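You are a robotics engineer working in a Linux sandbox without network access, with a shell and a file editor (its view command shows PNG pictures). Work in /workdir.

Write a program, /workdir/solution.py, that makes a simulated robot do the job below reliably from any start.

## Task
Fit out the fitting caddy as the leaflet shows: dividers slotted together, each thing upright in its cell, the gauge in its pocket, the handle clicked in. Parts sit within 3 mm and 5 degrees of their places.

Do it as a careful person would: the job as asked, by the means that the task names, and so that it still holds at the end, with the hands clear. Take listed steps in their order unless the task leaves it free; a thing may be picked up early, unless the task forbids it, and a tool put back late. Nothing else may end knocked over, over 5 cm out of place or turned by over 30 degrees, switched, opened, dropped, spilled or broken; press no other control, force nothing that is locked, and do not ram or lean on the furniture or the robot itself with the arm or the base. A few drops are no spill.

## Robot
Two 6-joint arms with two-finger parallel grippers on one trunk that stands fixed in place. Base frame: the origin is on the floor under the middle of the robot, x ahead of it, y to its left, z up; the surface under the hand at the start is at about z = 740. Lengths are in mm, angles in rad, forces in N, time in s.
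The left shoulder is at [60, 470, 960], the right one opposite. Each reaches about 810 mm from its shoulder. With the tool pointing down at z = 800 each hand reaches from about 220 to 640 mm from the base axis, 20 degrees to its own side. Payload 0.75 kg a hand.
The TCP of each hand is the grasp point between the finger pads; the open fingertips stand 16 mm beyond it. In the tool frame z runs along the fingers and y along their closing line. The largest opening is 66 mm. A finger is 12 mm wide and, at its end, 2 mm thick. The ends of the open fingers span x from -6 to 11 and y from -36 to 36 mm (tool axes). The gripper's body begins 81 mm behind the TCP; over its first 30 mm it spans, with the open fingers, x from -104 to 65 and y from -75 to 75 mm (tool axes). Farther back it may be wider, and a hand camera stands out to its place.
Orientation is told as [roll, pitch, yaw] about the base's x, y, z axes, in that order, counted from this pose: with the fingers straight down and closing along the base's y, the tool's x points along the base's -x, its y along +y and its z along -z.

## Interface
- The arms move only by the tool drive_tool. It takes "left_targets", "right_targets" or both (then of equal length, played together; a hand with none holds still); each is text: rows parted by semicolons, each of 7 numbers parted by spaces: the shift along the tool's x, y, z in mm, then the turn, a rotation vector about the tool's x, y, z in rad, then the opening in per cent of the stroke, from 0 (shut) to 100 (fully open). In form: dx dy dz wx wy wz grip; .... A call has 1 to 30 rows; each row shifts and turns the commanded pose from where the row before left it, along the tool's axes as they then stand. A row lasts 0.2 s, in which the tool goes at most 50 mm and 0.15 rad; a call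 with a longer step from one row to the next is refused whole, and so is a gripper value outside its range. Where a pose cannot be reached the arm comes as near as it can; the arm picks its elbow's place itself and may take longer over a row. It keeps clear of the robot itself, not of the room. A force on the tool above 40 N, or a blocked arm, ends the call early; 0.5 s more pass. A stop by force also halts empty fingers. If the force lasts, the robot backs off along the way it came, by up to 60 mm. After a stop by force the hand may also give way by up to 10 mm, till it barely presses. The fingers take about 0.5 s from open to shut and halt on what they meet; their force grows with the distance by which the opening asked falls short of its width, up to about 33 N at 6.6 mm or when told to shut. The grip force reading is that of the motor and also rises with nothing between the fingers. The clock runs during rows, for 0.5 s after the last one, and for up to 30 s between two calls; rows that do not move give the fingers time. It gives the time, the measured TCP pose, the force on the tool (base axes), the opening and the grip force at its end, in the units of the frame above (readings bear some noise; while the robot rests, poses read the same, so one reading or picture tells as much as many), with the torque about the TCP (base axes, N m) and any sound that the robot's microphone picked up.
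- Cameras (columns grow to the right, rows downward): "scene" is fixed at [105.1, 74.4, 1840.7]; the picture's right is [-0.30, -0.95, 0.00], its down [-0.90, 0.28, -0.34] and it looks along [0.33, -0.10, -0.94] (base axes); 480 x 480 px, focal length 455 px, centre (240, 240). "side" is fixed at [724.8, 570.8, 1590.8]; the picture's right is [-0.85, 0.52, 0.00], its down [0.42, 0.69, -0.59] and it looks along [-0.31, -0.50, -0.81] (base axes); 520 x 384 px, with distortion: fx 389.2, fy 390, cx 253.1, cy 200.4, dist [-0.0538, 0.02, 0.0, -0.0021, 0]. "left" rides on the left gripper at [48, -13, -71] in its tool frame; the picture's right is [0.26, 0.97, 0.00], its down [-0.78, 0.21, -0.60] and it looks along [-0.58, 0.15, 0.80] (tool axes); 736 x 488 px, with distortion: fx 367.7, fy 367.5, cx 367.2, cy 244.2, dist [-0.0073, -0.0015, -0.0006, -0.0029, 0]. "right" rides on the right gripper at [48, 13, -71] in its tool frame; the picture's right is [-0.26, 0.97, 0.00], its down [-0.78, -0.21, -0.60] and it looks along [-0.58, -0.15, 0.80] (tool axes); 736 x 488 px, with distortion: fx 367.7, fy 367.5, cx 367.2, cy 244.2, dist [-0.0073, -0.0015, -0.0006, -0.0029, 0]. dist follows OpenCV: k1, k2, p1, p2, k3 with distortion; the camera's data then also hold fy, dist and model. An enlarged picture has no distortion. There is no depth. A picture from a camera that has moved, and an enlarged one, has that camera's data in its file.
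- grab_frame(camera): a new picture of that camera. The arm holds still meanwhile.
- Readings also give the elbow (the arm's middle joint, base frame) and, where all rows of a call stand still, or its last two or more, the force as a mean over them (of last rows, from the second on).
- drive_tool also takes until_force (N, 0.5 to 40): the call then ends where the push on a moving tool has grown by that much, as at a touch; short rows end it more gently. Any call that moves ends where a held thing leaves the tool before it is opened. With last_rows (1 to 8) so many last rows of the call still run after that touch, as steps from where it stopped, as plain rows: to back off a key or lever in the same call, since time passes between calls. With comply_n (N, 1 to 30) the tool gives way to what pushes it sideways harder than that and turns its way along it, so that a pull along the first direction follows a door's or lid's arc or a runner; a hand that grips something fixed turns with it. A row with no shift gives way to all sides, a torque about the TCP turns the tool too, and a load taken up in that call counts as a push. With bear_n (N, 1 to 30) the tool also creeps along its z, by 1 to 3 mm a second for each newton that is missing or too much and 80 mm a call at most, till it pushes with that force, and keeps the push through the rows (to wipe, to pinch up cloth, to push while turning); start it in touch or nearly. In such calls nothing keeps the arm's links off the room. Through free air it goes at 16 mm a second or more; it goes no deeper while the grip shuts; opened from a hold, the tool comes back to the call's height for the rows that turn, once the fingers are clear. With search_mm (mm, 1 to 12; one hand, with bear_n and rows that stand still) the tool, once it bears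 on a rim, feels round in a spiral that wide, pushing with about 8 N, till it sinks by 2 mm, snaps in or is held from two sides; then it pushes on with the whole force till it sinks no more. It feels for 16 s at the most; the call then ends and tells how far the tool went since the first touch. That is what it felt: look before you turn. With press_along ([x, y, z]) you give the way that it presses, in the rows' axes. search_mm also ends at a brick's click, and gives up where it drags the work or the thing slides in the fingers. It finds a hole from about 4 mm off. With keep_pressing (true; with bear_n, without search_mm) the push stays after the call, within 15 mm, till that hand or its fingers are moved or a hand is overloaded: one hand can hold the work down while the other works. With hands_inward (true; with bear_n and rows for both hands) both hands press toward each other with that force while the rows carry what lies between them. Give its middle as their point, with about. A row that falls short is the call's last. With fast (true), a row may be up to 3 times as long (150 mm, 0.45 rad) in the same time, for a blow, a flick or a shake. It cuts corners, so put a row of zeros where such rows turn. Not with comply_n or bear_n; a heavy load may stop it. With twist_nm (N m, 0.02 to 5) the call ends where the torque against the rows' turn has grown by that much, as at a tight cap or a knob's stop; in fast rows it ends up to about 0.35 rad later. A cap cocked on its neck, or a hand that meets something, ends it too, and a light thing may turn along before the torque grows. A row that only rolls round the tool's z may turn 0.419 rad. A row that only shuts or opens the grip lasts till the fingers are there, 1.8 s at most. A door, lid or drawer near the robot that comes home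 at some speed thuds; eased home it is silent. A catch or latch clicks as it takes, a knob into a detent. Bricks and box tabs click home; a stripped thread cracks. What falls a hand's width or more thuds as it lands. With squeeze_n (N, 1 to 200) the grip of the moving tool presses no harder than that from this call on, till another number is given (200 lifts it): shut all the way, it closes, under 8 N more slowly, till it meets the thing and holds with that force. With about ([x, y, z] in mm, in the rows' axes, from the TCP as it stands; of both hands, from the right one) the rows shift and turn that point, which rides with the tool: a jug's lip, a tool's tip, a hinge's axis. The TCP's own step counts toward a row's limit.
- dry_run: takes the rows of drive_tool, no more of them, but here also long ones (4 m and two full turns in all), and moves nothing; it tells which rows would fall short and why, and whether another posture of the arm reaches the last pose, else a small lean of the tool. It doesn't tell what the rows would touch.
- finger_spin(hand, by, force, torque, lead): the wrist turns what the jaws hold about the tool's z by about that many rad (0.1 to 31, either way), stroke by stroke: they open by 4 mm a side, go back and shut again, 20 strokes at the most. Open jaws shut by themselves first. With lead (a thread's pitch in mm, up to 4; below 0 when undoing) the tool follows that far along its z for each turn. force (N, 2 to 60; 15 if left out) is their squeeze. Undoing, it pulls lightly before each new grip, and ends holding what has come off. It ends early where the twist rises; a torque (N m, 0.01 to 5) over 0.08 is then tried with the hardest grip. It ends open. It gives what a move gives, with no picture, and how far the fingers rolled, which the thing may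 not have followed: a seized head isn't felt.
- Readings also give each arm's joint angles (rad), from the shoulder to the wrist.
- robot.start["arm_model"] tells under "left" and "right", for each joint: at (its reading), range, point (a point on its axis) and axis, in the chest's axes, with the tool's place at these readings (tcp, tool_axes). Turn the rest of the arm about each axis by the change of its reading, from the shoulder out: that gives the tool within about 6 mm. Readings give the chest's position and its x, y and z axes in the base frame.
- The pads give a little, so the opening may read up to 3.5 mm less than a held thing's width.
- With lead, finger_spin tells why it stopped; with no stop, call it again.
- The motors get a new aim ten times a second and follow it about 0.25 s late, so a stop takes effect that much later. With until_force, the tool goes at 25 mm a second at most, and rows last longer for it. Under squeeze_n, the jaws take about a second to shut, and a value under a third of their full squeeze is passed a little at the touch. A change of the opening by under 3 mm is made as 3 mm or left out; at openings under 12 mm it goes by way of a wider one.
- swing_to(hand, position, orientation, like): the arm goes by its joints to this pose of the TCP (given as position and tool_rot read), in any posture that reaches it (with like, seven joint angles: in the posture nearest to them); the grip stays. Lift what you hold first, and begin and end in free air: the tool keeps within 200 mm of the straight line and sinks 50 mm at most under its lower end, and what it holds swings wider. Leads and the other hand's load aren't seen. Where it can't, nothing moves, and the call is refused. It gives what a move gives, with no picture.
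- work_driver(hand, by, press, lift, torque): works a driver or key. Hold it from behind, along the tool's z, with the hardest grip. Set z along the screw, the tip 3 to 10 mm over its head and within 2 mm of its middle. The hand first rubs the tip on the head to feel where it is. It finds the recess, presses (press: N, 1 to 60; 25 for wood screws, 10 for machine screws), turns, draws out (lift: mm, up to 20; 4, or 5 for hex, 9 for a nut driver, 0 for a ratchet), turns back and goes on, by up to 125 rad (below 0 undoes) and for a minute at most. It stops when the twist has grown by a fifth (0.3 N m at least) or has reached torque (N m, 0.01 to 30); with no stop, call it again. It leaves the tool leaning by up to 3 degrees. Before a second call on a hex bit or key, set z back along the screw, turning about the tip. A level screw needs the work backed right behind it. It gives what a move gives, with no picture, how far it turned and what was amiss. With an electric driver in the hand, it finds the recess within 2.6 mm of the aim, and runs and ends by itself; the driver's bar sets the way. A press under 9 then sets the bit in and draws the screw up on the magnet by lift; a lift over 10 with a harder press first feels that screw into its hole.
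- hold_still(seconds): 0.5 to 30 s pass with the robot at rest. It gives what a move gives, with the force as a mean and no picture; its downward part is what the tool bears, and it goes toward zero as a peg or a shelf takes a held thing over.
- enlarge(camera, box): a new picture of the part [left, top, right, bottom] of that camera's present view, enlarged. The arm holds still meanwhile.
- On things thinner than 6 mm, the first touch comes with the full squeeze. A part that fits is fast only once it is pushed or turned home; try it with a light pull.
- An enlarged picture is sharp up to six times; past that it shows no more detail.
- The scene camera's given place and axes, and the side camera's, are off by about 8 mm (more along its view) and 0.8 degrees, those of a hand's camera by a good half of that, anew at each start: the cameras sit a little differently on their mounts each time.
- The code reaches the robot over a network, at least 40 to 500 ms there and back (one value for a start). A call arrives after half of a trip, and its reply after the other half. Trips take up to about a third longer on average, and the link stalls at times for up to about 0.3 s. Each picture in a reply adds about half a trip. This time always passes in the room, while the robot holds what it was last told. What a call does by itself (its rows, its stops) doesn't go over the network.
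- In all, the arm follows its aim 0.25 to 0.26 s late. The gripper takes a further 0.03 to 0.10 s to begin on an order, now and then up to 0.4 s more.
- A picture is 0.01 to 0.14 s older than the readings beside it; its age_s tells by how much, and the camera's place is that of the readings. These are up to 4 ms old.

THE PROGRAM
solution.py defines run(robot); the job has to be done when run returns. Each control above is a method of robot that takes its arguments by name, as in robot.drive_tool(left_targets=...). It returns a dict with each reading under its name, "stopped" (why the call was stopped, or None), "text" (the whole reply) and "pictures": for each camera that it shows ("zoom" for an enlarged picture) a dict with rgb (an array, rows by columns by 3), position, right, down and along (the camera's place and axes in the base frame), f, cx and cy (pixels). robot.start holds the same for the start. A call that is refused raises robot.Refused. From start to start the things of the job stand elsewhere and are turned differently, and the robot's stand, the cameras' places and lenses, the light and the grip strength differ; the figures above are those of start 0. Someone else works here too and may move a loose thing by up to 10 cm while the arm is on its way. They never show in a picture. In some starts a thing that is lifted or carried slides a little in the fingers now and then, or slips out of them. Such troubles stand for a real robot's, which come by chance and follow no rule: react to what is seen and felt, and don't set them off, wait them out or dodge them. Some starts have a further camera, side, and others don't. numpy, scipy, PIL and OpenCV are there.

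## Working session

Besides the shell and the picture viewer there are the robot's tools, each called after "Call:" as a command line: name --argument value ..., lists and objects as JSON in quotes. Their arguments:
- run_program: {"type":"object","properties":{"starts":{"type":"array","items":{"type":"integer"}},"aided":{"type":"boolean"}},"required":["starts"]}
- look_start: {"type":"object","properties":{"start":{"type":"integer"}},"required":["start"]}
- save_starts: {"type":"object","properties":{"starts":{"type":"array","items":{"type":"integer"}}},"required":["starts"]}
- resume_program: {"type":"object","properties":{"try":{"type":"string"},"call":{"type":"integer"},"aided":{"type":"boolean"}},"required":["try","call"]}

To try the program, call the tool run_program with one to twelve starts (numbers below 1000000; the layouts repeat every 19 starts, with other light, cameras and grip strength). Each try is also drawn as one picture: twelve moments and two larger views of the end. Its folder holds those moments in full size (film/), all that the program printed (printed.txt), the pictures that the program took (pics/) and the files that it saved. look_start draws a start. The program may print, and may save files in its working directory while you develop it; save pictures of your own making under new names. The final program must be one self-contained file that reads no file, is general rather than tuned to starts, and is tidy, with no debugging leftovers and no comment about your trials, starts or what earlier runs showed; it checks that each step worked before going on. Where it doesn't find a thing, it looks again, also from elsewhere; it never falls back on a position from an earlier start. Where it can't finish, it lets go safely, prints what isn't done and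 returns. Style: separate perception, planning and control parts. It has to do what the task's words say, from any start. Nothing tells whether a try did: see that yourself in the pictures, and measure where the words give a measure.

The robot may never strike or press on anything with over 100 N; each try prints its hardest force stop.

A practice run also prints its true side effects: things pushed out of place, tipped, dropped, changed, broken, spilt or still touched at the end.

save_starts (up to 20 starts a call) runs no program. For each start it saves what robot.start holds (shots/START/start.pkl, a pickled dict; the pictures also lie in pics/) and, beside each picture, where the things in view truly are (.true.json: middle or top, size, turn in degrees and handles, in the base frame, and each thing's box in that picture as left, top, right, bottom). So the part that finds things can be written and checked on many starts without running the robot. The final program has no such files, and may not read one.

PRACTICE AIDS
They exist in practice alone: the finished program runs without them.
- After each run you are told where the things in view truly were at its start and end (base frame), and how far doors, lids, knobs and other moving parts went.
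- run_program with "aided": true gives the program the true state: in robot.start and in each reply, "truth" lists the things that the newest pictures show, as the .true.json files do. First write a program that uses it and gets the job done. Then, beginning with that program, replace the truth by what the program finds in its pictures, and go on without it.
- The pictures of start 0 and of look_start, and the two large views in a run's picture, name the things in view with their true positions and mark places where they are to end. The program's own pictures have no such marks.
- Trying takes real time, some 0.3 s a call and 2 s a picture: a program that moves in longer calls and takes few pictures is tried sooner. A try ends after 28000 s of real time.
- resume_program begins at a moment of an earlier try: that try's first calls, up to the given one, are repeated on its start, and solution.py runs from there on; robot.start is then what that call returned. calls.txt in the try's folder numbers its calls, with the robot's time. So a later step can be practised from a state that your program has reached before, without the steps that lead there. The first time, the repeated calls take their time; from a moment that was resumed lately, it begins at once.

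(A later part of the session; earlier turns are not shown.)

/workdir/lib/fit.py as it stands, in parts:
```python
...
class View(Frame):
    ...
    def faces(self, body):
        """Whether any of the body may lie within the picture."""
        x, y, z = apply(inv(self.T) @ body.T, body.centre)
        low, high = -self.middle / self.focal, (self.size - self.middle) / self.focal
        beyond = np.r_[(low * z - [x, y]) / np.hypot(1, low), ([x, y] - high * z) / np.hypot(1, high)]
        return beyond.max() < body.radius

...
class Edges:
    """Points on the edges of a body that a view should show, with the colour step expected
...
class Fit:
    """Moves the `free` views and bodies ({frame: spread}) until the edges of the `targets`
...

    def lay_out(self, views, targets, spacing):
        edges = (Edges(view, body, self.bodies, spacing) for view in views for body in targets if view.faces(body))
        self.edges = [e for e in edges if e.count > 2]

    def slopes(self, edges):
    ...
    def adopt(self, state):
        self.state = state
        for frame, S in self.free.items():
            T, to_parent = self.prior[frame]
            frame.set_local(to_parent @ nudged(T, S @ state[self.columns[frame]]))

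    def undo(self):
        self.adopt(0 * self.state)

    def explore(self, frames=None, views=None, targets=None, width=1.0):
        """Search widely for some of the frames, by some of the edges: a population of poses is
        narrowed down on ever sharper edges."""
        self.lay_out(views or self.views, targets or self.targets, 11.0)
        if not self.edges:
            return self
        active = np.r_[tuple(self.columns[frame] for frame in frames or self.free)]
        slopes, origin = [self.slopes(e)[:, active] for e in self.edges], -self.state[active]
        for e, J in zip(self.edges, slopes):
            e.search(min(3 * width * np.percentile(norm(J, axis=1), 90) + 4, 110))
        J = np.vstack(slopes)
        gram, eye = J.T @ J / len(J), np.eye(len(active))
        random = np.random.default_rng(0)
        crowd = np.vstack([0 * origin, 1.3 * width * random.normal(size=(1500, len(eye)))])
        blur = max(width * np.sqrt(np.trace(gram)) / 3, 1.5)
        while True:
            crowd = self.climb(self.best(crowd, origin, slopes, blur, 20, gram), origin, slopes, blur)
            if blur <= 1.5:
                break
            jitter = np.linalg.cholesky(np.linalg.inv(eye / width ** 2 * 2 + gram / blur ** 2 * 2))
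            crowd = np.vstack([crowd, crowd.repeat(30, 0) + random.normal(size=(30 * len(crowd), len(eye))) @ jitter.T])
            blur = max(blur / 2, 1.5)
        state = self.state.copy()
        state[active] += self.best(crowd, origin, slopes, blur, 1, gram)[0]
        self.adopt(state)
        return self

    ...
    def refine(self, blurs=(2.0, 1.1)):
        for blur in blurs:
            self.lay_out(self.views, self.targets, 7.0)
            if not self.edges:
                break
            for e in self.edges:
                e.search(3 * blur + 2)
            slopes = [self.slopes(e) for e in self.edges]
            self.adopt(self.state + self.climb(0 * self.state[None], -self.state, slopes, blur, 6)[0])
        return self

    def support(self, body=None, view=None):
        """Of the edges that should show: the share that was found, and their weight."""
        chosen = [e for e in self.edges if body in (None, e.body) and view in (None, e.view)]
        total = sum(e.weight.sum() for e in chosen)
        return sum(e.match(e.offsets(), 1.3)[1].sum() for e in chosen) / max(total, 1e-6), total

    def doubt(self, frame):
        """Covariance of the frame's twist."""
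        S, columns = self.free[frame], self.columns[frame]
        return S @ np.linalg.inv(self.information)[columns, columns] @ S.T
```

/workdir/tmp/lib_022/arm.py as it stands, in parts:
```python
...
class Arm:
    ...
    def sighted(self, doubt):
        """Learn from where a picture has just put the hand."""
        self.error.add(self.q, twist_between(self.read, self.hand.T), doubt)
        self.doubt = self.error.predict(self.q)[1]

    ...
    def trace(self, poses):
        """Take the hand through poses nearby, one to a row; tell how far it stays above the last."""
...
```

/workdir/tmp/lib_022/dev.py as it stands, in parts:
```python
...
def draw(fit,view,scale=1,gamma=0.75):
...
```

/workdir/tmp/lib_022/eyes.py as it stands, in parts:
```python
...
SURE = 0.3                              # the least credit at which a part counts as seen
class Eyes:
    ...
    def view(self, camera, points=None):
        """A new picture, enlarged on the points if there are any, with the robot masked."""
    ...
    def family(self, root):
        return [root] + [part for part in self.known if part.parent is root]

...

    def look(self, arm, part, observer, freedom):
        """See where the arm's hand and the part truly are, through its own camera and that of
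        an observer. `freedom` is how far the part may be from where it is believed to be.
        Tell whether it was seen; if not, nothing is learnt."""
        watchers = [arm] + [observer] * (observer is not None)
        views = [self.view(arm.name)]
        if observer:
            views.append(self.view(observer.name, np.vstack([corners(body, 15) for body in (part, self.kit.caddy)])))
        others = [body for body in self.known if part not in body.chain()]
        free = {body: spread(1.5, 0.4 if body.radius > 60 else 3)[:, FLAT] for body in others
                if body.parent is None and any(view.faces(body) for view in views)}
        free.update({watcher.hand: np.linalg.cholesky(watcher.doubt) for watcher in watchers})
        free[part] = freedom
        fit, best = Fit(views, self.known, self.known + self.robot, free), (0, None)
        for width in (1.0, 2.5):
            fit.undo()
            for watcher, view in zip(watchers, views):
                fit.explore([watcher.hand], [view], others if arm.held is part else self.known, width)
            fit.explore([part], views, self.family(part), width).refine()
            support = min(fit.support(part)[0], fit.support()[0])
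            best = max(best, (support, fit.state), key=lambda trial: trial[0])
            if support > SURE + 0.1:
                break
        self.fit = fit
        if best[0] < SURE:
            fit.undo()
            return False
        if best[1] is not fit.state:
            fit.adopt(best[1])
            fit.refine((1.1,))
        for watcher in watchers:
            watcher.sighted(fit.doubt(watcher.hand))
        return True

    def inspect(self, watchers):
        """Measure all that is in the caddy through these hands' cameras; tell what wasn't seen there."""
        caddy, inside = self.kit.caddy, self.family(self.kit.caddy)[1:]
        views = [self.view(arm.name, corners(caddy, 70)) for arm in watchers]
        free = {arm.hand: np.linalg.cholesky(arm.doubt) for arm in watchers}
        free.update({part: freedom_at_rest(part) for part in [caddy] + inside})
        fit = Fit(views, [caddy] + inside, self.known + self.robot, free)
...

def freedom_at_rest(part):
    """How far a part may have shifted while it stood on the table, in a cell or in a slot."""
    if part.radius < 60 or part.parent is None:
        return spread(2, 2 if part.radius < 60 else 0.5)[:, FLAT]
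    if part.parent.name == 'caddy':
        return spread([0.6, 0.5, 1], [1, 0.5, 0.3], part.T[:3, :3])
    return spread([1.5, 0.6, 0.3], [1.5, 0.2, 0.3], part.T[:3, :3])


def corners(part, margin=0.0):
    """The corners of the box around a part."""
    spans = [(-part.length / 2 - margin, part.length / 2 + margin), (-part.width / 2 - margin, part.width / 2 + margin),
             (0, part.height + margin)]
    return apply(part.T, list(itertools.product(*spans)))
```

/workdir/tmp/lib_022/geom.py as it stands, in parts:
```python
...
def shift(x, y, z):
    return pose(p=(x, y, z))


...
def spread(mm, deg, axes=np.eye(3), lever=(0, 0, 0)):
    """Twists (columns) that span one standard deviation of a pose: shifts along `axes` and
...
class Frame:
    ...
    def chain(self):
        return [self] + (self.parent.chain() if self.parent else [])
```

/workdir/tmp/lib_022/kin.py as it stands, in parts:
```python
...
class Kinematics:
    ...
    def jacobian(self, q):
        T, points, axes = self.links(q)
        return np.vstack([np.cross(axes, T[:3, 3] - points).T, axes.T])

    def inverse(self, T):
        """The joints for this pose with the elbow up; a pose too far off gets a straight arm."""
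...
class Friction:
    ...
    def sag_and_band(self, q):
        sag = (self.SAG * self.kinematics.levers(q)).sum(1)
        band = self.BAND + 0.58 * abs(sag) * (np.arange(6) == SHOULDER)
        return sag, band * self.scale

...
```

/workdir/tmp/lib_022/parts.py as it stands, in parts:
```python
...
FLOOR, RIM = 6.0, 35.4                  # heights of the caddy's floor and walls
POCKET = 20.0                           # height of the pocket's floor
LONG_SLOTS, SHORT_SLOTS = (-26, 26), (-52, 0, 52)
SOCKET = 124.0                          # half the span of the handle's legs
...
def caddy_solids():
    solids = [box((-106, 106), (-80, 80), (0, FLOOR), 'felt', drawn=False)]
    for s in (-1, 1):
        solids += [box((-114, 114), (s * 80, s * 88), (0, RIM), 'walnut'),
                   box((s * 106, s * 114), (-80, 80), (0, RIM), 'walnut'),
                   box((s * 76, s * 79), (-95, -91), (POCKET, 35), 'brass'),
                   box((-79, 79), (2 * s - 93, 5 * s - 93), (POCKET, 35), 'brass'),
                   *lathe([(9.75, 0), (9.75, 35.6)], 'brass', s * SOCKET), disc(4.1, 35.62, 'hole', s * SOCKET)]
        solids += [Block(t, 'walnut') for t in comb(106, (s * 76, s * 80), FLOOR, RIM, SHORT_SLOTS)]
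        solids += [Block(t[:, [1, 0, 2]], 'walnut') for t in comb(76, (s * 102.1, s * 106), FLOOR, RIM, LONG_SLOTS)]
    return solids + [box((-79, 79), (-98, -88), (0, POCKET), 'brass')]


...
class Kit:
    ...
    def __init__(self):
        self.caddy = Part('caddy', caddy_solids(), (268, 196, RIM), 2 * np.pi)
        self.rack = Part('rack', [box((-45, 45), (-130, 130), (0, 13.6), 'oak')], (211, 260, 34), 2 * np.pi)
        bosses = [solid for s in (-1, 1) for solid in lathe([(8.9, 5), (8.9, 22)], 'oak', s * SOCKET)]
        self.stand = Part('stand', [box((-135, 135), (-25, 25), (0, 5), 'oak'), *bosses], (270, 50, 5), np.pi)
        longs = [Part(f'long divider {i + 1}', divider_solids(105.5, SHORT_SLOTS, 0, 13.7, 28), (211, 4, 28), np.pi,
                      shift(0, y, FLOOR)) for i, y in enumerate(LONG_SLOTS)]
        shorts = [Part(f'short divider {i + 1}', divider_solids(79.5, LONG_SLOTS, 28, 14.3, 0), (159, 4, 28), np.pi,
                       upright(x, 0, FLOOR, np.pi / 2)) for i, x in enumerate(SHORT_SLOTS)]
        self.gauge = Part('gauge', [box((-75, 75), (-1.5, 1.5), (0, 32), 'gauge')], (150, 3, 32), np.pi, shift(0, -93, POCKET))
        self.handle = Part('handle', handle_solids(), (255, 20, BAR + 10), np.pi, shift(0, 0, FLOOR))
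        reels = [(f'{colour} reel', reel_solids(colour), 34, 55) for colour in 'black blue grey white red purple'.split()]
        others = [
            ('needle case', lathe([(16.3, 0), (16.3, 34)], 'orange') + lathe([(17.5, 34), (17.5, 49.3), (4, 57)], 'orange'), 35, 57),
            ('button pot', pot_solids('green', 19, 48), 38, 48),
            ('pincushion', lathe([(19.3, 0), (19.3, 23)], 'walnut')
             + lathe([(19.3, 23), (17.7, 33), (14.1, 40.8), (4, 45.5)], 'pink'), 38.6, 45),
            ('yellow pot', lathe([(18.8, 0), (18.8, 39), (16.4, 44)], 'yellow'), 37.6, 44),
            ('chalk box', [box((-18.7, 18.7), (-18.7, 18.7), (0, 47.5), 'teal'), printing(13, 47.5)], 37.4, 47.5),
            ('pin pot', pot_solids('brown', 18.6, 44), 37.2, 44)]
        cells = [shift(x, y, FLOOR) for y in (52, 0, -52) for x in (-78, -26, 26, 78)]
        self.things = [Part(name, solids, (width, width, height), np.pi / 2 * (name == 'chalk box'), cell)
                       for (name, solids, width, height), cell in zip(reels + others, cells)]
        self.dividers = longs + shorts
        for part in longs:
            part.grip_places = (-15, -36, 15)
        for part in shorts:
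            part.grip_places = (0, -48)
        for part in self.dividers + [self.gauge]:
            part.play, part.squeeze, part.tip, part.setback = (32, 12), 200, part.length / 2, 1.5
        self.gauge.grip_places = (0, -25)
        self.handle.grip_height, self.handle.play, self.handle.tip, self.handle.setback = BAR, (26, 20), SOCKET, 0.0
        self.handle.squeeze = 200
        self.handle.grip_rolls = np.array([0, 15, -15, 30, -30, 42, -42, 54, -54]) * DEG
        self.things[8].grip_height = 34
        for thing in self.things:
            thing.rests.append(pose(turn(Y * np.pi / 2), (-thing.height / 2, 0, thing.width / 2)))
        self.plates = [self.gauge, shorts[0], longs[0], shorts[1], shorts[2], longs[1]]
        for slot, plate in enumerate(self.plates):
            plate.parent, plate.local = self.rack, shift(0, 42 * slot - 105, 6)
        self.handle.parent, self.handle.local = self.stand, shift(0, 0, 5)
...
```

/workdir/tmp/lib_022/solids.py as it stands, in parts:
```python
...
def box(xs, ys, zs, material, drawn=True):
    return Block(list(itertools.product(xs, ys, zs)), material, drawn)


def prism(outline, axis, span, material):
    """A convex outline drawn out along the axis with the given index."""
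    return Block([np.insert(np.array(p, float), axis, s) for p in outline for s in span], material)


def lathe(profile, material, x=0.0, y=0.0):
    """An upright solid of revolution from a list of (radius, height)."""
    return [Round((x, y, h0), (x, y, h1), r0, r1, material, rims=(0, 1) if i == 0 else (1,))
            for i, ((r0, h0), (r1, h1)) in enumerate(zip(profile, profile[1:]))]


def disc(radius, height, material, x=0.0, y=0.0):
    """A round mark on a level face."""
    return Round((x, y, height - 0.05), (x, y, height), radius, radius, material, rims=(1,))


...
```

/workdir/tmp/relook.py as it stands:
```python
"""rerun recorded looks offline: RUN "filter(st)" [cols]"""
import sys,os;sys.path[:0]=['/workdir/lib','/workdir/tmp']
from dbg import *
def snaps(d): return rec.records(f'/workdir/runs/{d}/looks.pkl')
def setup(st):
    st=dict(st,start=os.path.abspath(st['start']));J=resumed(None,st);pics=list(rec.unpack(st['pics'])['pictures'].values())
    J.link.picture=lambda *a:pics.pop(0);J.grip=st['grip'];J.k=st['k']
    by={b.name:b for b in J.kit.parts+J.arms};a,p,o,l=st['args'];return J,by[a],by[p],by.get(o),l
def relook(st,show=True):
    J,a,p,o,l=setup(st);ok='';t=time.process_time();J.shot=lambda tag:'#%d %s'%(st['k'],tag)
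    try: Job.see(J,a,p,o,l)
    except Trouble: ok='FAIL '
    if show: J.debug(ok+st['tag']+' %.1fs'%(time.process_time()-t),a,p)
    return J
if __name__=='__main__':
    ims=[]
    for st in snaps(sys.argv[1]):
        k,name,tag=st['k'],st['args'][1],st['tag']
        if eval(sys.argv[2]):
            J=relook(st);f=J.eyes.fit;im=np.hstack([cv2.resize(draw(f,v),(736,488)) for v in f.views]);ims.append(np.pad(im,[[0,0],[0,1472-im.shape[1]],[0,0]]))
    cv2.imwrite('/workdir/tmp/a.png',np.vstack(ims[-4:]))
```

View /workdir/tmp/a.png

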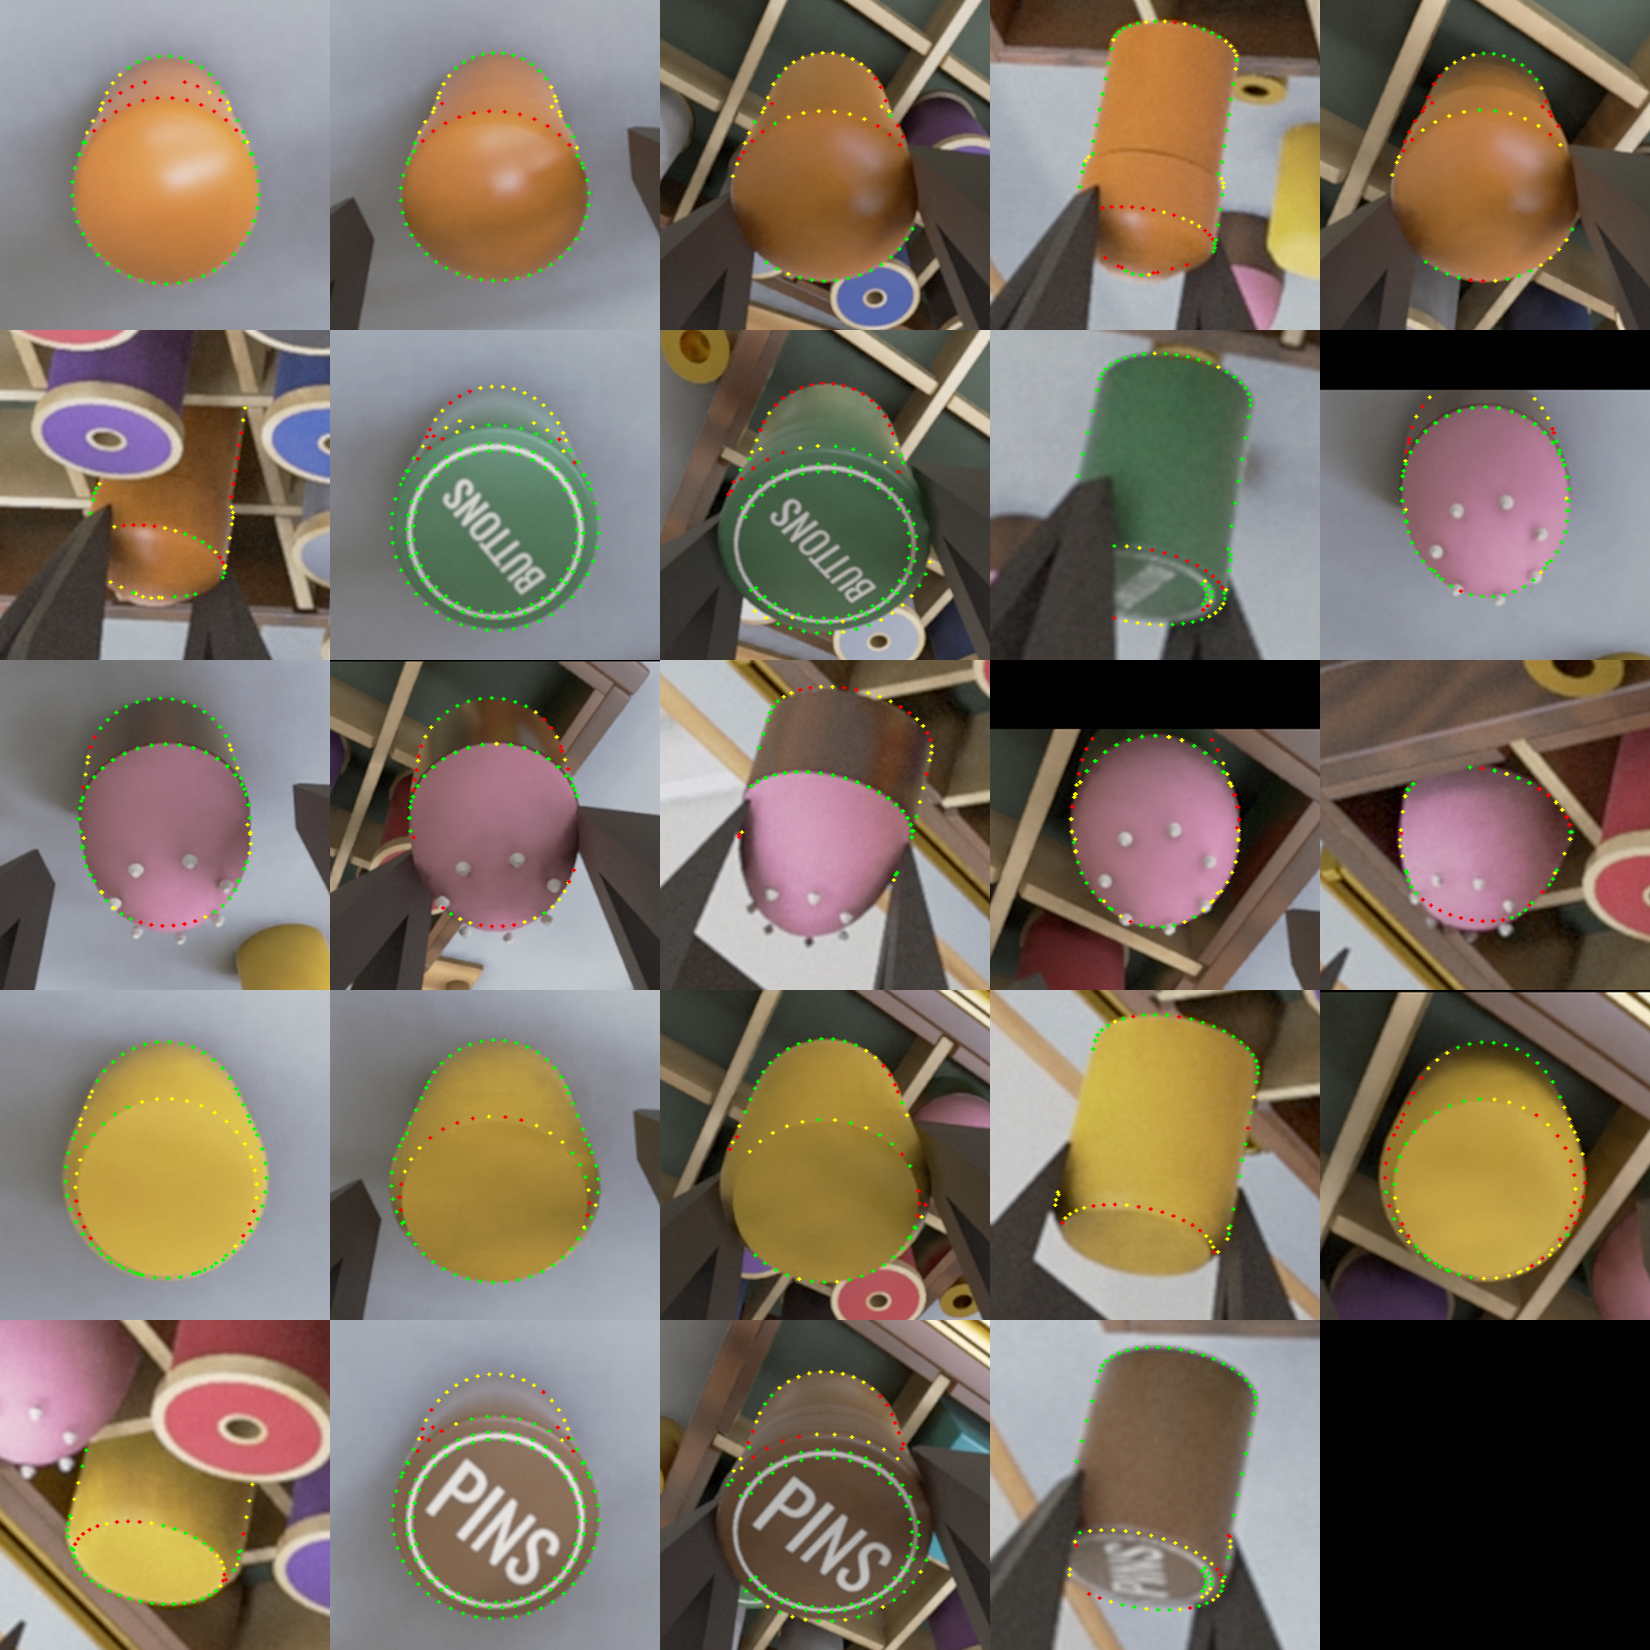

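```bash
cd /workdir; python - <<'E'
def sub(path,pairs):
    s=open(path).read()
    for a,b in pairs:
        assert s.count(a)==1,(path,a,s.count(a))
        s=s.replace(a,b)
    open(path,'w').write(s)
sub('lib/parts.py',[
("POCKET = 20.0                           # height of the pocket's floor","POCKET = 22.0                           # height of the pocket's floor"),
("""                   box((s * 76, s * 79), (-95, -91), (POCKET, 35), 'brass'),
                   box((-79, 79), (2 * s - 93, 5 * s - 93), (POCKET, 35), 'brass'),
                   *lathe([(9.75, 0), (9.75, 35.6)], 'brass', s * SOCKET), disc(4.1, 35.62, 'hole', s * SOCKET)]
""","""                   box((s * 76.7, s * 79.2), (-95.1, -91.1), (POCKET, 35), 'brass'),
                   prism([(s * y - 93.1, z) for y, z in cheek], 0, (-79.2, 79.2), 'brass'),
                   *lathe([(9.95, 0), (9.95, 35.7)], 'brass', s * SOCKET), disc(4.3, 35.72, 'hole', s * SOCKET)]
"""),
("""'felt', drawn=False)]
""","""'felt', drawn=False)]
    cheek = [(2, POCKET), (2, 32.3), (3, 34.9), (5.1, 34.9), (5.1, POCKET)]
"""),
("box((-79, 79), (-98, -88), (0, POCKET), 'brass')","box((-79.2, 79.2), (-98.2, -88), (0, POCKET), 'brass')"),
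("shift(0, -93, POCKET)","shift(0, -93.1, POCKET)"),
("(17.5, 49.3), (4, 57)]","(17.5, 49), (13, 54.5), (4, 57)]"),
("(14.1, 40.8), (4, 45.5)]","(14.1, 41), (5, 46.5)]"),
("""part.play, part.squeeze, part.tip, part.setback = (32, 12), 200, part.length / 2, 1.5
        self.gauge.grip_places = (0, -25)
""","""part.play, part.squeeze, part.tip, part.setback = (32, 12), 200, part.length / 2, 1.5
            part.groping = (0, 1.5)
        self.gauge.grip_places, self.gauge.setback, self.gauge.groping = (0, -25), 4.0, (0, 2.5)
"""),
("self.handle.squeeze = 200","self.handle.squeeze, self.handle.groping = 200, (2.2, 2.2)"),
])
sub('lib/fit.py',[
("""    def lay_out(self, views, targets, spacing):
        edges = (Edges(view, body, self.bodies, spacing) for view in views for body in targets if view.faces(body))
        self.edges = [e for e in edges if e.count > 2]
""","""    def lay_out(self, frames, targets, spacing):
        \"\"\"The edges of the targets in each view that one of the frames moves against them.\"\"\"
        edges = (Edges(view, body, self.bodies, spacing) for view in self.views for body in targets
                 if (set(view.chain()) ^ set(body.chain())) & set(frames) and view.faces(body))
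        self.edges = [e for e in edges if e.count > 2]
"""),
("def explore(self, frames=None, views=None, targets=None, width=1.0):","def explore(self, frames=None, targets=None):"),
("self.lay_out(views or self.views, targets or self.targets, 11.0)","self.lay_out(frames or self.free, targets or self.targets, 11.0)"),
("3 * width * np.percentile","3 * np.percentile"),
("1.3 * width * random","1.3 * random"),
("max(width * np.sqrt(np.trace(gram))","max(np.sqrt(np.trace(gram))"),
("eye / width ** 2 * 2 + gram / blur ** 2 * 2","2 * eye + 2 * gram / blur ** 2"),
("self.lay_out(self.views, self.targets, 7.0)","self.lay_out(self.free, self.targets, 7.0)"),
])
s=open('lib/eyes.py').read()
a=s.index('    def look(');b=s.index('def freedom_at_rest')
s=s[:a]+'''    def look(self, arm, part, observer, freedom):
        """See where the arm's hand and the part truly are, through its own camera and that of
        an observer. `freedom` is how far the part may be from where it is believed to be.
        Tell whether it was seen; if not, nothing is learnt."""
        watchers = [arm] + [observer] * (observer is not None)
        views = [self.view(arm.name)]
        if observer:
            views.append(self.view(observer.name, np.vstack([corners(body, 15) for body in (part, self.kit.caddy)])))
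        others = [body for body in self.known if part not in body.chain()]
        free = {body: spread(1.5, 0.4 if body.radius > 60 else 3)[:, FLAT] for body in others
                if body.parent is None and any(view.faces(body) for view in views)}
        free.update({watcher.hand: np.linalg.cholesky(watcher.doubt) for watcher in watchers})
        free[part] = freedom
        trials = []
        for width in (1.0, 2.5):
            fit = Fit(views, self.known, self.known + self.robot, {frame: width * S for frame, S in free.items()})
            if observer:
                fit.explore([observer.hand], others)
            fit.explore([arm.hand]).explore([part]).refine()
            shares = [share for share, weight in (fit.support(part, view) for view in views) if weight > 8]
            clarity = min(shares + [fit.support()[0]])
            trials.append((clarity + fit.support()[0] - 0.01 * width, fit, fit.state, fit.support()[0], fit.support(part)[0]))
            fit.undo()
            if clarity > SURE + 0.07:
                break
        _, fit, state, overall, own = max(trials, key=lambda trial: trial[0])
        self.fit = fit
        if overall < SURE or own < SURE * (0.6 if part.parent in (arm.hand, self.kit.caddy) else 1):
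            return False
        fit.adopt(state)
        for watcher in watchers:
            watcher.sighted(fit.doubt(watcher.hand))
        return True

    def inspect(self, watchers):
        """Measure all that is in the caddy through these hands' cameras; tell what wasn't seen there."""
        caddy, inside = self.kit.caddy, self.family(self.kit.caddy)[1:]
        views = [self.view(arm.name, corners(caddy, 70)) for arm in watchers]
        free = {arm.hand: 1.5 * np.linalg.cholesky(arm.doubt) for arm in watchers}
        free.update({part: 1.5 * freedom_at_rest(part) for part in [caddy] + inside})
        fit = Fit(views, [caddy] + inside, self.known + self.robot, free)
        for frame in [arm.hand for arm in watchers] + inside:
            fit.explore([frame])
        self.fit = fit.refine()
        return [part for part in inside if fit.support(part)[0] < 0.7 * SURE]


'''+s[b:]
open('lib/eyes.py','w').write(s)
E
grep -n "explore(\|lay_out(" lib/*.py | grep -v def; export OMP_NUM_THREADS=1; python tmp/relook.py 022_start0 "(name=='gauge' and k<1206) or name in('needle case',) or k in(736,766)"
```

```text
lib/eyes.py:66:            sure = credit(fit.explore().refine(), bodies, np.nan, least_sight)
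lib/eyes.py:94:        return Fit([view], [arm.hand], [arm.hand], {arm.camera: spread(4, 0.25)}).explore().refine()
lib/eyes.py:97:        return Fit([view], self.known, self.known + self.robot, {arm.hand: freedom}).explore().refine()
lib/eyes.py:125:                fit.explore([observer.hand], others)
lib/eyes.py:126:            fit.explore([arm.hand]).explore([part]).refine()
lib/eyes.py:150:            fit.explore([frame])
lib/find.py:123:            fit = Fit(chosen, bodies, bodies + known, {root: freedom}).explore().refine()
lib/fit.py:224:        self.lay_out(frames or self.free, targets or self.targets, 11.0)
lib/fit.py:273:            self.lay_out(self.free, self.targets, 7.0)
  #459 grasp58 0.1s sup 0.60 all 0.66 [  2.7  -0.4 -48.8   0.   -0.   -0. ]
  #464 grasp65 0.1s sup 0.64 all 0.59 [ 1.5 -0.1 -3.2  0.5 -0.2  0.5]
  #467 grasp65 0.1s sup 0.66 all 0.61 [-0.3  0.6 -1.8  0.1 -0.3  1.9]
  #468 grasp65 0.1s sup 0.66 all 0.61 [-0.2  0.6 -1.8  0.1 -0.4  1.9]
  #475 set_d126 1.0s sup 0.45/0.55 all 0.53/0.55 gap 32.5 sl [-0.3 -0.2  1.7 -0.1  1.5 -0. ] [-1.4  0.2 67.2 -0.   1.2  0. ]
  #482 set_d131 1.9s sup 0.33/0.37 all 0.53/0.53 gap 32.5 sl [ 0.2 -0.2  1.1 -0.2  0.8 -0. ] [-0.7 -2.2  7.3 -0.5  0.4  0. ]
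  #736 set_d144 1.9s sup 0.38/0.36 all 0.59/0.52 [ 0.2 -0.6  0.   0.   0.  -0. ]
  #766 set_d144 1.1s sup 0.38/0.58 all 0.54/0.53 [-0.  -0.1  0.   0.   0.   0. ]
  #1112 grasp58 0.2s sup 0.49 all 0.62 [ -0.6   5.6 -47.2   1.3   0.2   0.6]
  #1119 grasp65 0.1s sup 0.56 all 0.70 [ 0.6  0.2 -0.9 -0.   0.2 -1.1]
  #1127 slot_166 2.6s sup 0.34/0.44 all 0.45/0.41 gap 1.7 sl [-1.6  0.2  0.5  0.5 -0.2 -0.2] [ 1.8 -0.1 58.8 -0.3 -3.4  0.2]
  #1132 slot_180 1.0s sup 0.49/0.47 all 0.44/0.42 gap 1.7 sl [-1.   0.   0.   0.4 -0.3 -0.4] [ 2.   1.1 24.7  0.4 -3.6  0.1]
  #1135 slot_183 2.0s sup 0.55/0.26 all 0.44/0.41 gap 1.7 sl [-1.   0.1  0.1  0.3  1.7 -0.5] [ 2.4  2.5 16.4  0.7 -2.2  0.2]
  #1143 slot_180 1.0s sup 0.48/0.42 all 0.43/0.41 gap 1.7 sl [-0.9 -0.  -0.2  0.5  2.2 -0.4] [ 3.4  0.7 23.1  0.1 -2.7  0.2]
  #1150 slot_180 1.9s sup 0.45/0.44 all 0.43/0.42 gap 1.7 sl [-1.2 -0.1  1.8  0.4  3.9 -0.4] [ 2.   0.2 22.  -0.1 -1.7 -0. ]
  #1153 slot_183 2.0s sup 0.43/0.25 all 0.45/0.40 gap 2.0 sl [-0.6 -0.1  1.1  0.1  4.4 -0.2] [ 2.4  3.5 16.6  0.2 -2.5 -0.2]
  #1161 slot_180 2.0s sup 0.46/0.30 all 0.43/0.41 gap 1.7 sl [-0.6 -0.3  0.2  0.2  5.2 -0.3] [ 0.6  1.1 22.1 -0.  -1.8  0.7]
  #1167 slot_180 1.0s sup 0.44/0.43 all 0.41/0.41 gap 1.7 sl [-0.4 -0.1  1.5  0.   5.5 -0.1] [ 1.4  0.5 19.5  0.2 -2.6 -0. ]
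  #1170 slot_183 2.0s sup 0.50/0.19 all 0.46/0.40 gap 1.7 sl [-0.  -0.4  1.1  1.6  6.5 -0.2] [ 2.5  3.2 16.  -0.8 -3.5 -0.3]
  #1178 slot_180 1.9s sup 0.52/0.41 all 0.44/0.41 gap 1.7 sl [-1.1 -0.1  1.7  0.2  9.6 -0.3] [ 0.5  1.4 22.4  0.2 -0.4  0.3]
  #1185 slot_180 1.0s sup 0.48/0.45 all 0.44/0.41 gap 1.7 sl [-0.3 -0.1  1.8  0.4  8.6 -0.3] [-0.4  0.7 20.  -0.1 -2.2  0.4]
  #1192 slot_180 1.0s sup 0.47/0.43 all 0.42/0.41 gap 1.7 sl [-0.6 -0.1  1.9  0.4  9.3 -0.3] [ 1.5  0.2 20.4 -0.1 -3.   0.4]
  #1195 slot_183 1.9s sup 0.52/0.26 all 0.43/0.40 gap 2.0 sl [-1.1  0.   2.3  0.2 11.8 -0.6] [ 2.2  3.2 16.2  0.6 -1.6  0.3]
  #1202 slot_180 1.0s sup 0.47/0.39 all 0.44/0.41 gap 1.7 sl [-0.7 -0.1  1.7  0.3 11.8 -0.4] [ 0.3  0.3 21.7 -0.1 -1.8  0.1]
  #1205 slot_183 1.9s sup 0.37/0.22 all 0.45/0.40 gap 1.7 sl [-0.6 -0.   1.4  0.3 12.6 -0.2] [ 1.5  3.9 15.4  0.8 -3.  -0.4]
```

```bash
cd /workdir; cat > tmp/t1.py <<'E'
from relook import *
ims=[]
for st in snaps('022_start0'):
    if st['k'] in (1150,1153,1170):
        J=relook(st);f=J.eyes.fit;row=[]
        v=f.views[1];row.append(draw(f,v,3,.55)[3*250:3*480,3*370:3*600])
        row.append(cv2.resize((255*(v.rgb[...,::-1]/255.)**.55).astype(np.uint8),None,fx=3,fy=3,interpolation=cv2.INTER_CUBIC)[3*250:3*480,3*370:3*600])
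        v=f.views[0];row.append(draw(f,v,3,.55)[0:690,3*320:3*480])
        ims.append(np.hstack(row))
cv2.imwrite('/workdir/tmp/a.png',np.vstack(ims))
E
export OMP_NUM_THREADS=1; python tmp/t1.py
```

```text
  #1150 slot_180 2.0s sup 0.45/0.44 all 0.43/0.42 gap 1.7 sl [-1.2 -0.1  1.8  0.4  3.9 -0.4] [ 2.   0.2 22.  -0.1 -1.7 -0. ]
  #1153 slot_183 2.1s sup 0.43/0.25 all 0.45/0.40 gap 2.0 sl [-0.6 -0.1  1.1  0.1  4.4 -0.2] [ 2.4  3.5 16.6  0.2 -2.5 -0.2]
  #1170 slot_183 2.1s sup 0.50/0.19 all 0.46/0.40 gap 1.7 sl [-0.  -0.4  1.1  1.6  6.5 -0.2] [ 2.5  3.2 16.  -0.8 -3.5 -0.3]
```

View /workdir/tmp/a.png

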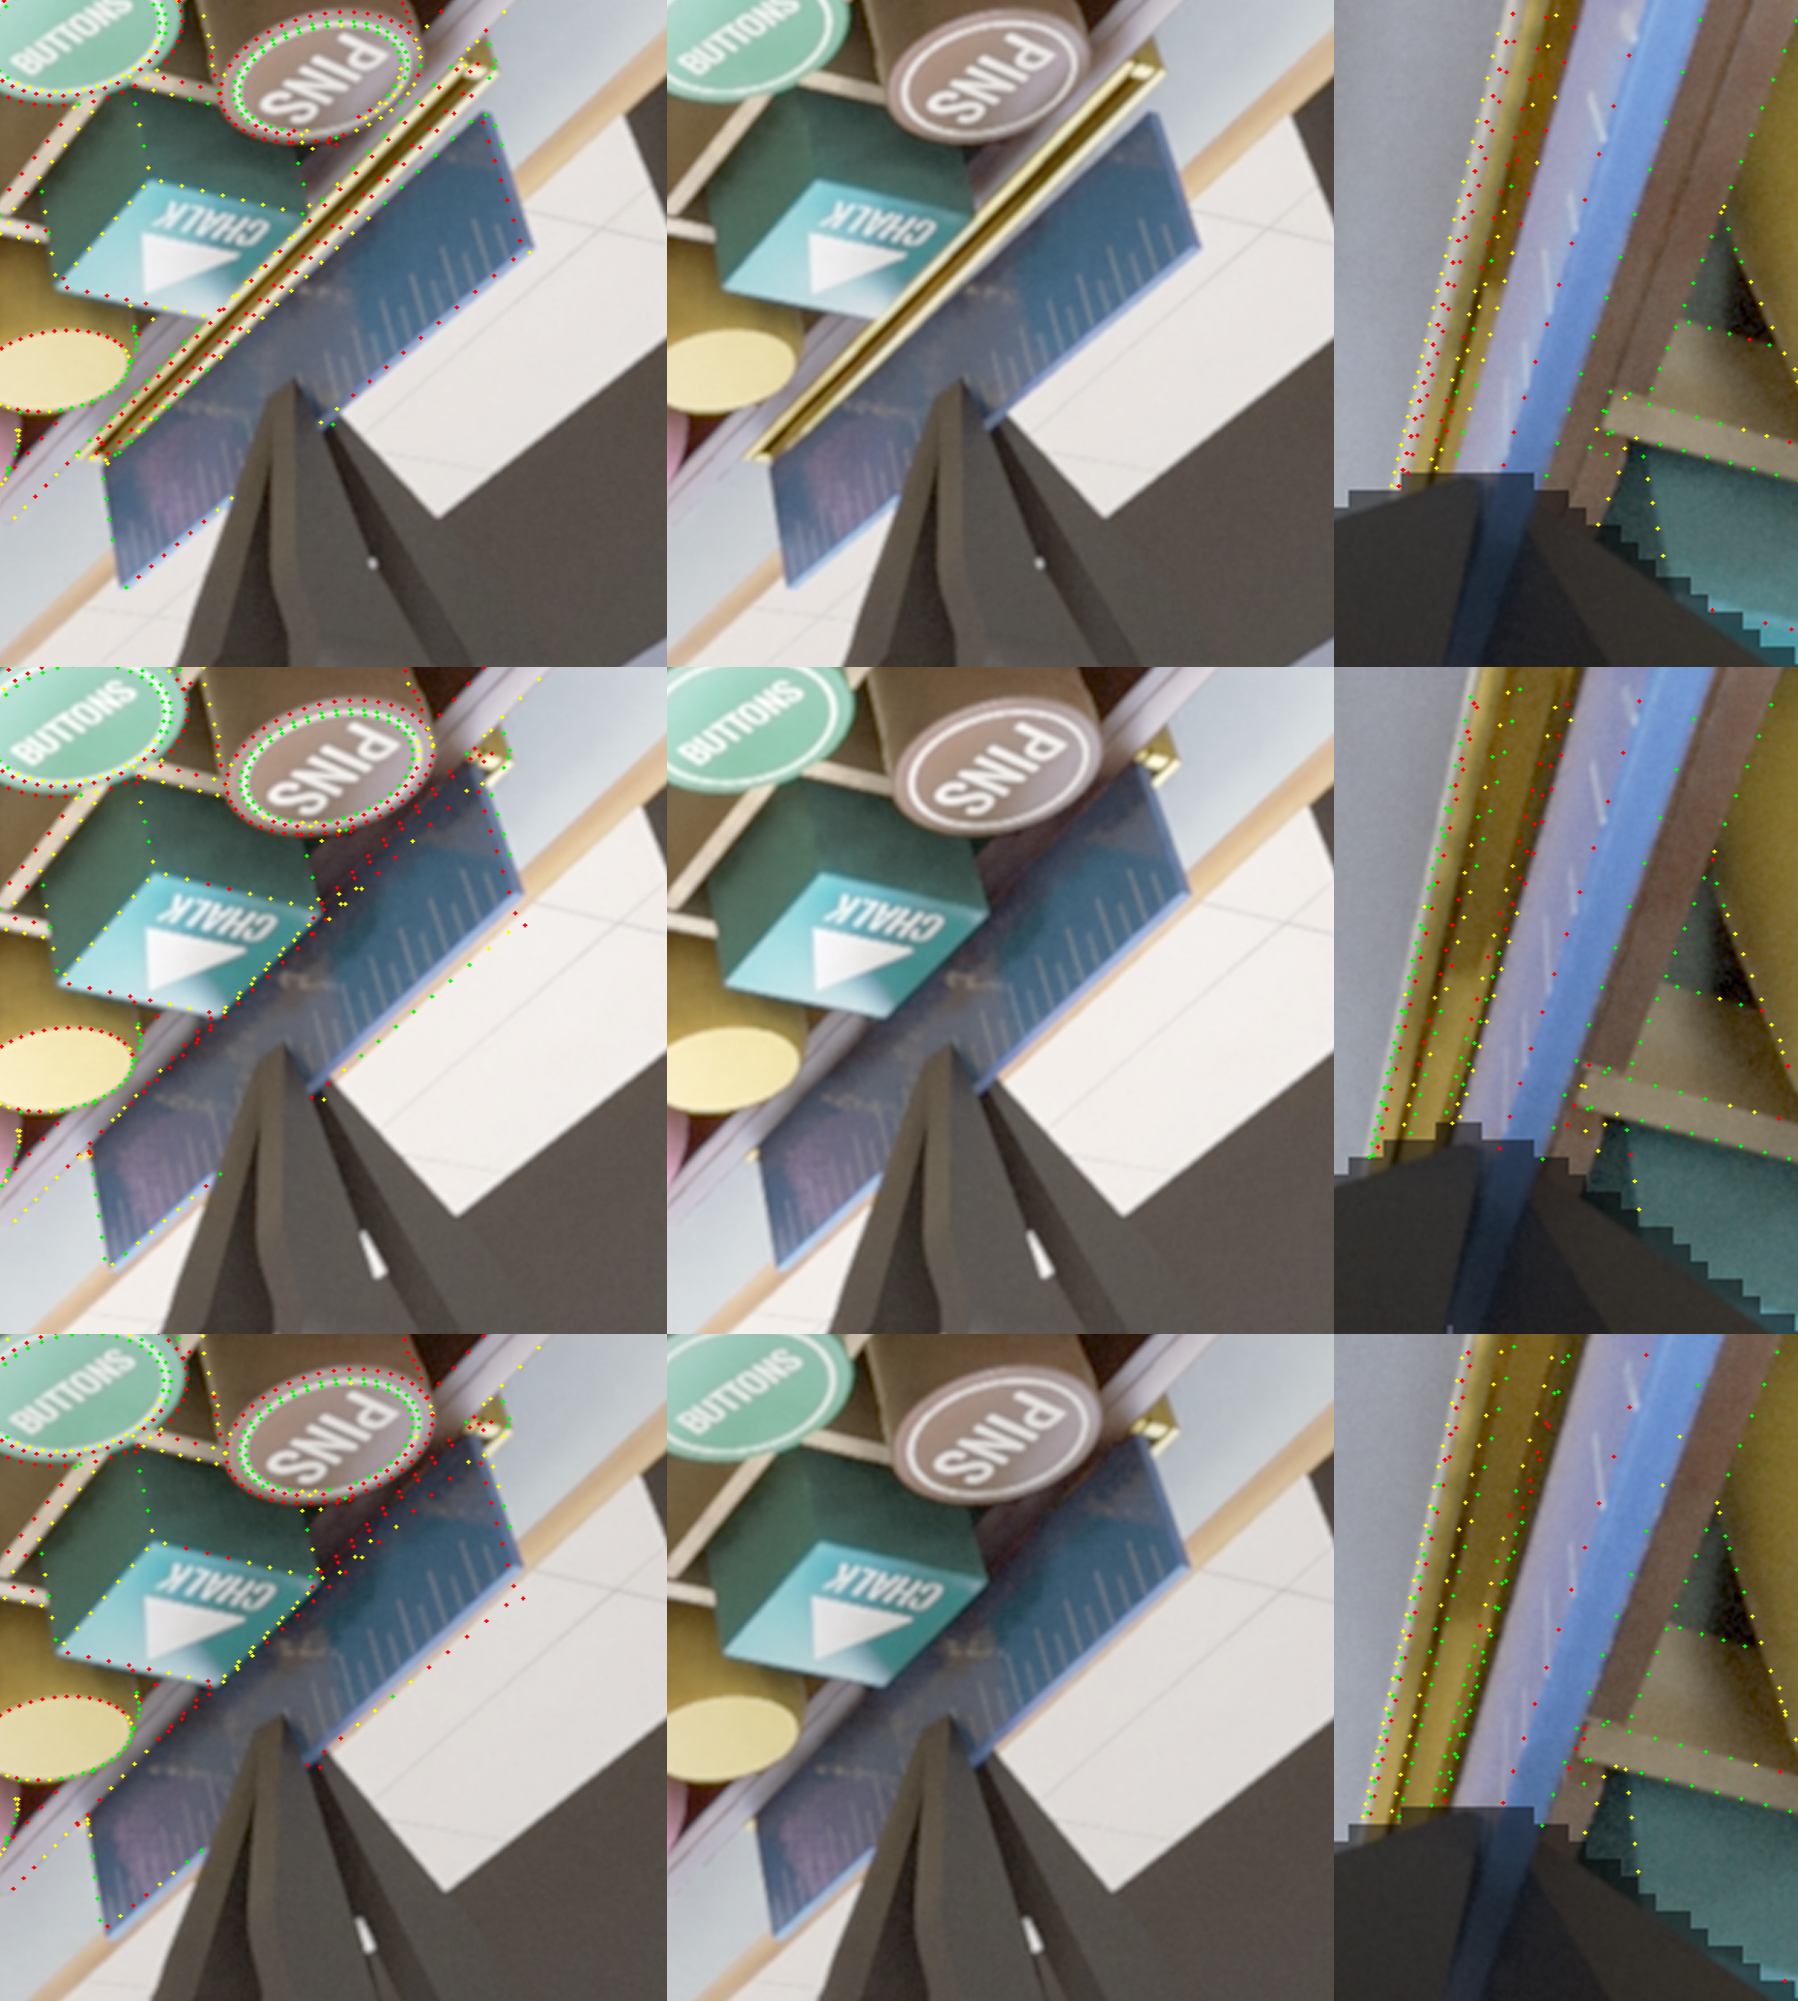

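```bash
cd /workdir; cat > tmp/t1.py <<'E'
from relook import *
prev=None
for st in snaps('022_start0'):
    if st['args'][1]=='gauge' and 1125<st['k']<1240:
        J,a,p,o,l=setup(st);cmd=a.kinematics.inverse(a.aim);sag,band=a.friction.sag_and_band(a.q)
        print(st['k'],st['tag'],'read',a.read[:3,3].round(1),'aim',a.aim[:3,3].round(1),'q',(a.q*1000).round(),'q-cmd-sag',((a.q-cmd-sag)*1000).round(),'F',a.force.round())
print(band*1000,a.friction.scale)
print(a.kinematics.jacobian(a.q)[:3].round())
E
export OMP_NUM_THREADS=1; python tmp/t1.py
```

```text
1127 slot_166 read [289.1 -11.3 856.6] aim [287.5 -14.2 862.8] q [1107.  696. 1203.   57. 1188. -441.] q-cmd-sag [ -4. -10.  -8.  -3.   4.  -4.] F [-3.  4.  1.]
1132 slot_180 read [290.1 -12.  822.3] aim [291.7 -17.1 835.4] q [1109.  745. 1234.   50. 1106. -443.] q-cmd-sag [ 1. -1. -1. -7.  2.  4.] F [ 2. -3. -1.]
1135 slot_183 read [291.3 -12.8 814.3] aim [292.2 -14.  816.6] q [1106.  753. 1248.   54. 1071. -452.] q-cmd-sag [  4. -19.  -5.  -9.   0.   7.] F [ 1. -4.  7.]
1143 slot_180 read [290.  -13.9 820.8] aim [291.8 -18.  837.9] q [1104.  738. 1254.   70. 1070. -457.] q-cmd-sag [ 2. 11. -9. -6.  3.  5.] F [ 2. -4. -4.]
1150 slot_180 read [289.8 -12.3 821.7] aim [290.9 -17.  833.1] q [1100.  724. 1277.   81. 1051. -471.] q-cmd-sag [ 0.  0. -9. -6. 11. -0.] F [-4.  7.  2.]
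1153 slot_183 read [293.3 -13.1 814.8] aim [293.5 -13.5 817.2] q [1094.  730. 1294.   86. 1008. -481.] q-cmd-sag [  3. -15. -12.  -9.   4.   4.] F [ 2. -5.  6.]
1161 slot_180 read [291.  -11.3 820.3] aim [290.7 -15.  832.1] q [1092.  711. 1309.   99. 1009. -475.] q-cmd-sag [-1.  0. -6. -7. -1.  0.] F [ 2. -2. -0.]
1167 slot_180 read [290.4 -11.4 819.3] aim [291.8 -16.6 835.9] q [1090.  703. 1332.  112.  980. -494.] q-cmd-sag [ 0.  8. -4. -6.  0. -1.] F [ 4. -8. -3.]
1170 slot_183 read [294.2 -12.7 815.1] aim [294.9 -15.4 829.8] q [1083.  699. 1359.  122.  923. -516.] q-cmd-sag [  3.  10. -16. -13.   4.   4.] F [  7. -13.  -1.]
1178 slot_180 read [291.4 -10.8 821.9] aim [292.9 -16.2 839.1] q [1084.  680. 1368.  126.  937. -506.] q-cmd-sag [ 0. 10. -6. -8.  3.  5.] F [ 4. -7. -2.]
1185 slot_180 read [290.7  -9.6 819.9] aim [292.  -16.  837.7] q [1081.  672. 1393.  141.  908. -518.] q-cmd-sag [ -0.   8.  -1. -10.  -1.   5.] F [ 2. -4. -5.]
1192 slot_180 read [290.6 -10.5 820.5] aim [291.2 -15.2 833.7] q [1078.  662. 1414.  160.  876. -536.] q-cmd-sag [-0. -0. -0. -7. -5. -2.] F [ 3. -7. -0.]
1195 slot_183 read [293.1 -10.8 816.8] aim [293.4 -12.5 818.9] q [1073.  662. 1431.  168.  840. -556.] q-cmd-sag [  2. -16. -11. -12.   8.  10.] F [-1. -3.  8.]
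1202 slot_180 read [290.6  -9.5 821.6] aim [292.4 -15.4 837.5] q [1071.  647. 1444.  184.  842. -565.] q-cmd-sag [ 1.  5. -1. -9.  0.  3.] F [ 2. -6. -2.]
1205 slot_183 read [294.2  -9.8 815.2] aim [295.2 -13.7 827.8] q [1064.  647. 1475.  203.  779. -595.] q-cmd-sag [  3.   5. -15. -20.  11.  13.] F [  6. -12.  -0.]
1213 slot_180 read [290.   -9.  821.4] aim [292.1 -14.8 834.8] q [1067.  617. 1513.  221.  746. -587.] q-cmd-sag [-1. -0.  0. -3.  1. -1.] F [-1.  2. -2.]
1218 slot_180 read [291.4  -9.3 820.6] aim [293.3 -14.6 837. ] q [1056.  615. 1526.  265.  725. -644.] q-cmd-sag [-0.  7. -3. -3. -1.  1.] F [ 4. -8. -3.]
1221 slot_183 read [293.1 -10.4 816.6] aim [294.8 -11.1 819. ] q [1056.  621. 1533.  265.  698. -648.] q-cmd-sag [  6. -15. -11. -19.   6.  19.] F [ 1. -3.  8.]
1229 slot_180 read [291.5  -8.4 822.4] aim [292.2 -14.9 835.5] q [1049.  603. 1547.  297.  703. -670.] q-cmd-sag [-3.  0. -2. -8.  5.  1.] F [ 2. -2. -2.]
1232 slot_183 read [295.7  -7.9 816.1] aim [295.5 -10.5 818.8] q [1038.  607. 1575.  336.  644. -726.] q-cmd-sag [ -1. -16.  -8. -10.   5.   6.] F [ 0. -2.  7.]
[ 4.39 10.66  3.5   2.33  3.97  7.04] [2.   0.71 0.5  0.67 1.13 2.2 ]
[[-478.  -73. -181.  -86. -139.   -0.]
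 [-236.  124.  307.  -77.  132.   -0.]
 [  -0. -531. -311.   32.  -55.    0.]]
```

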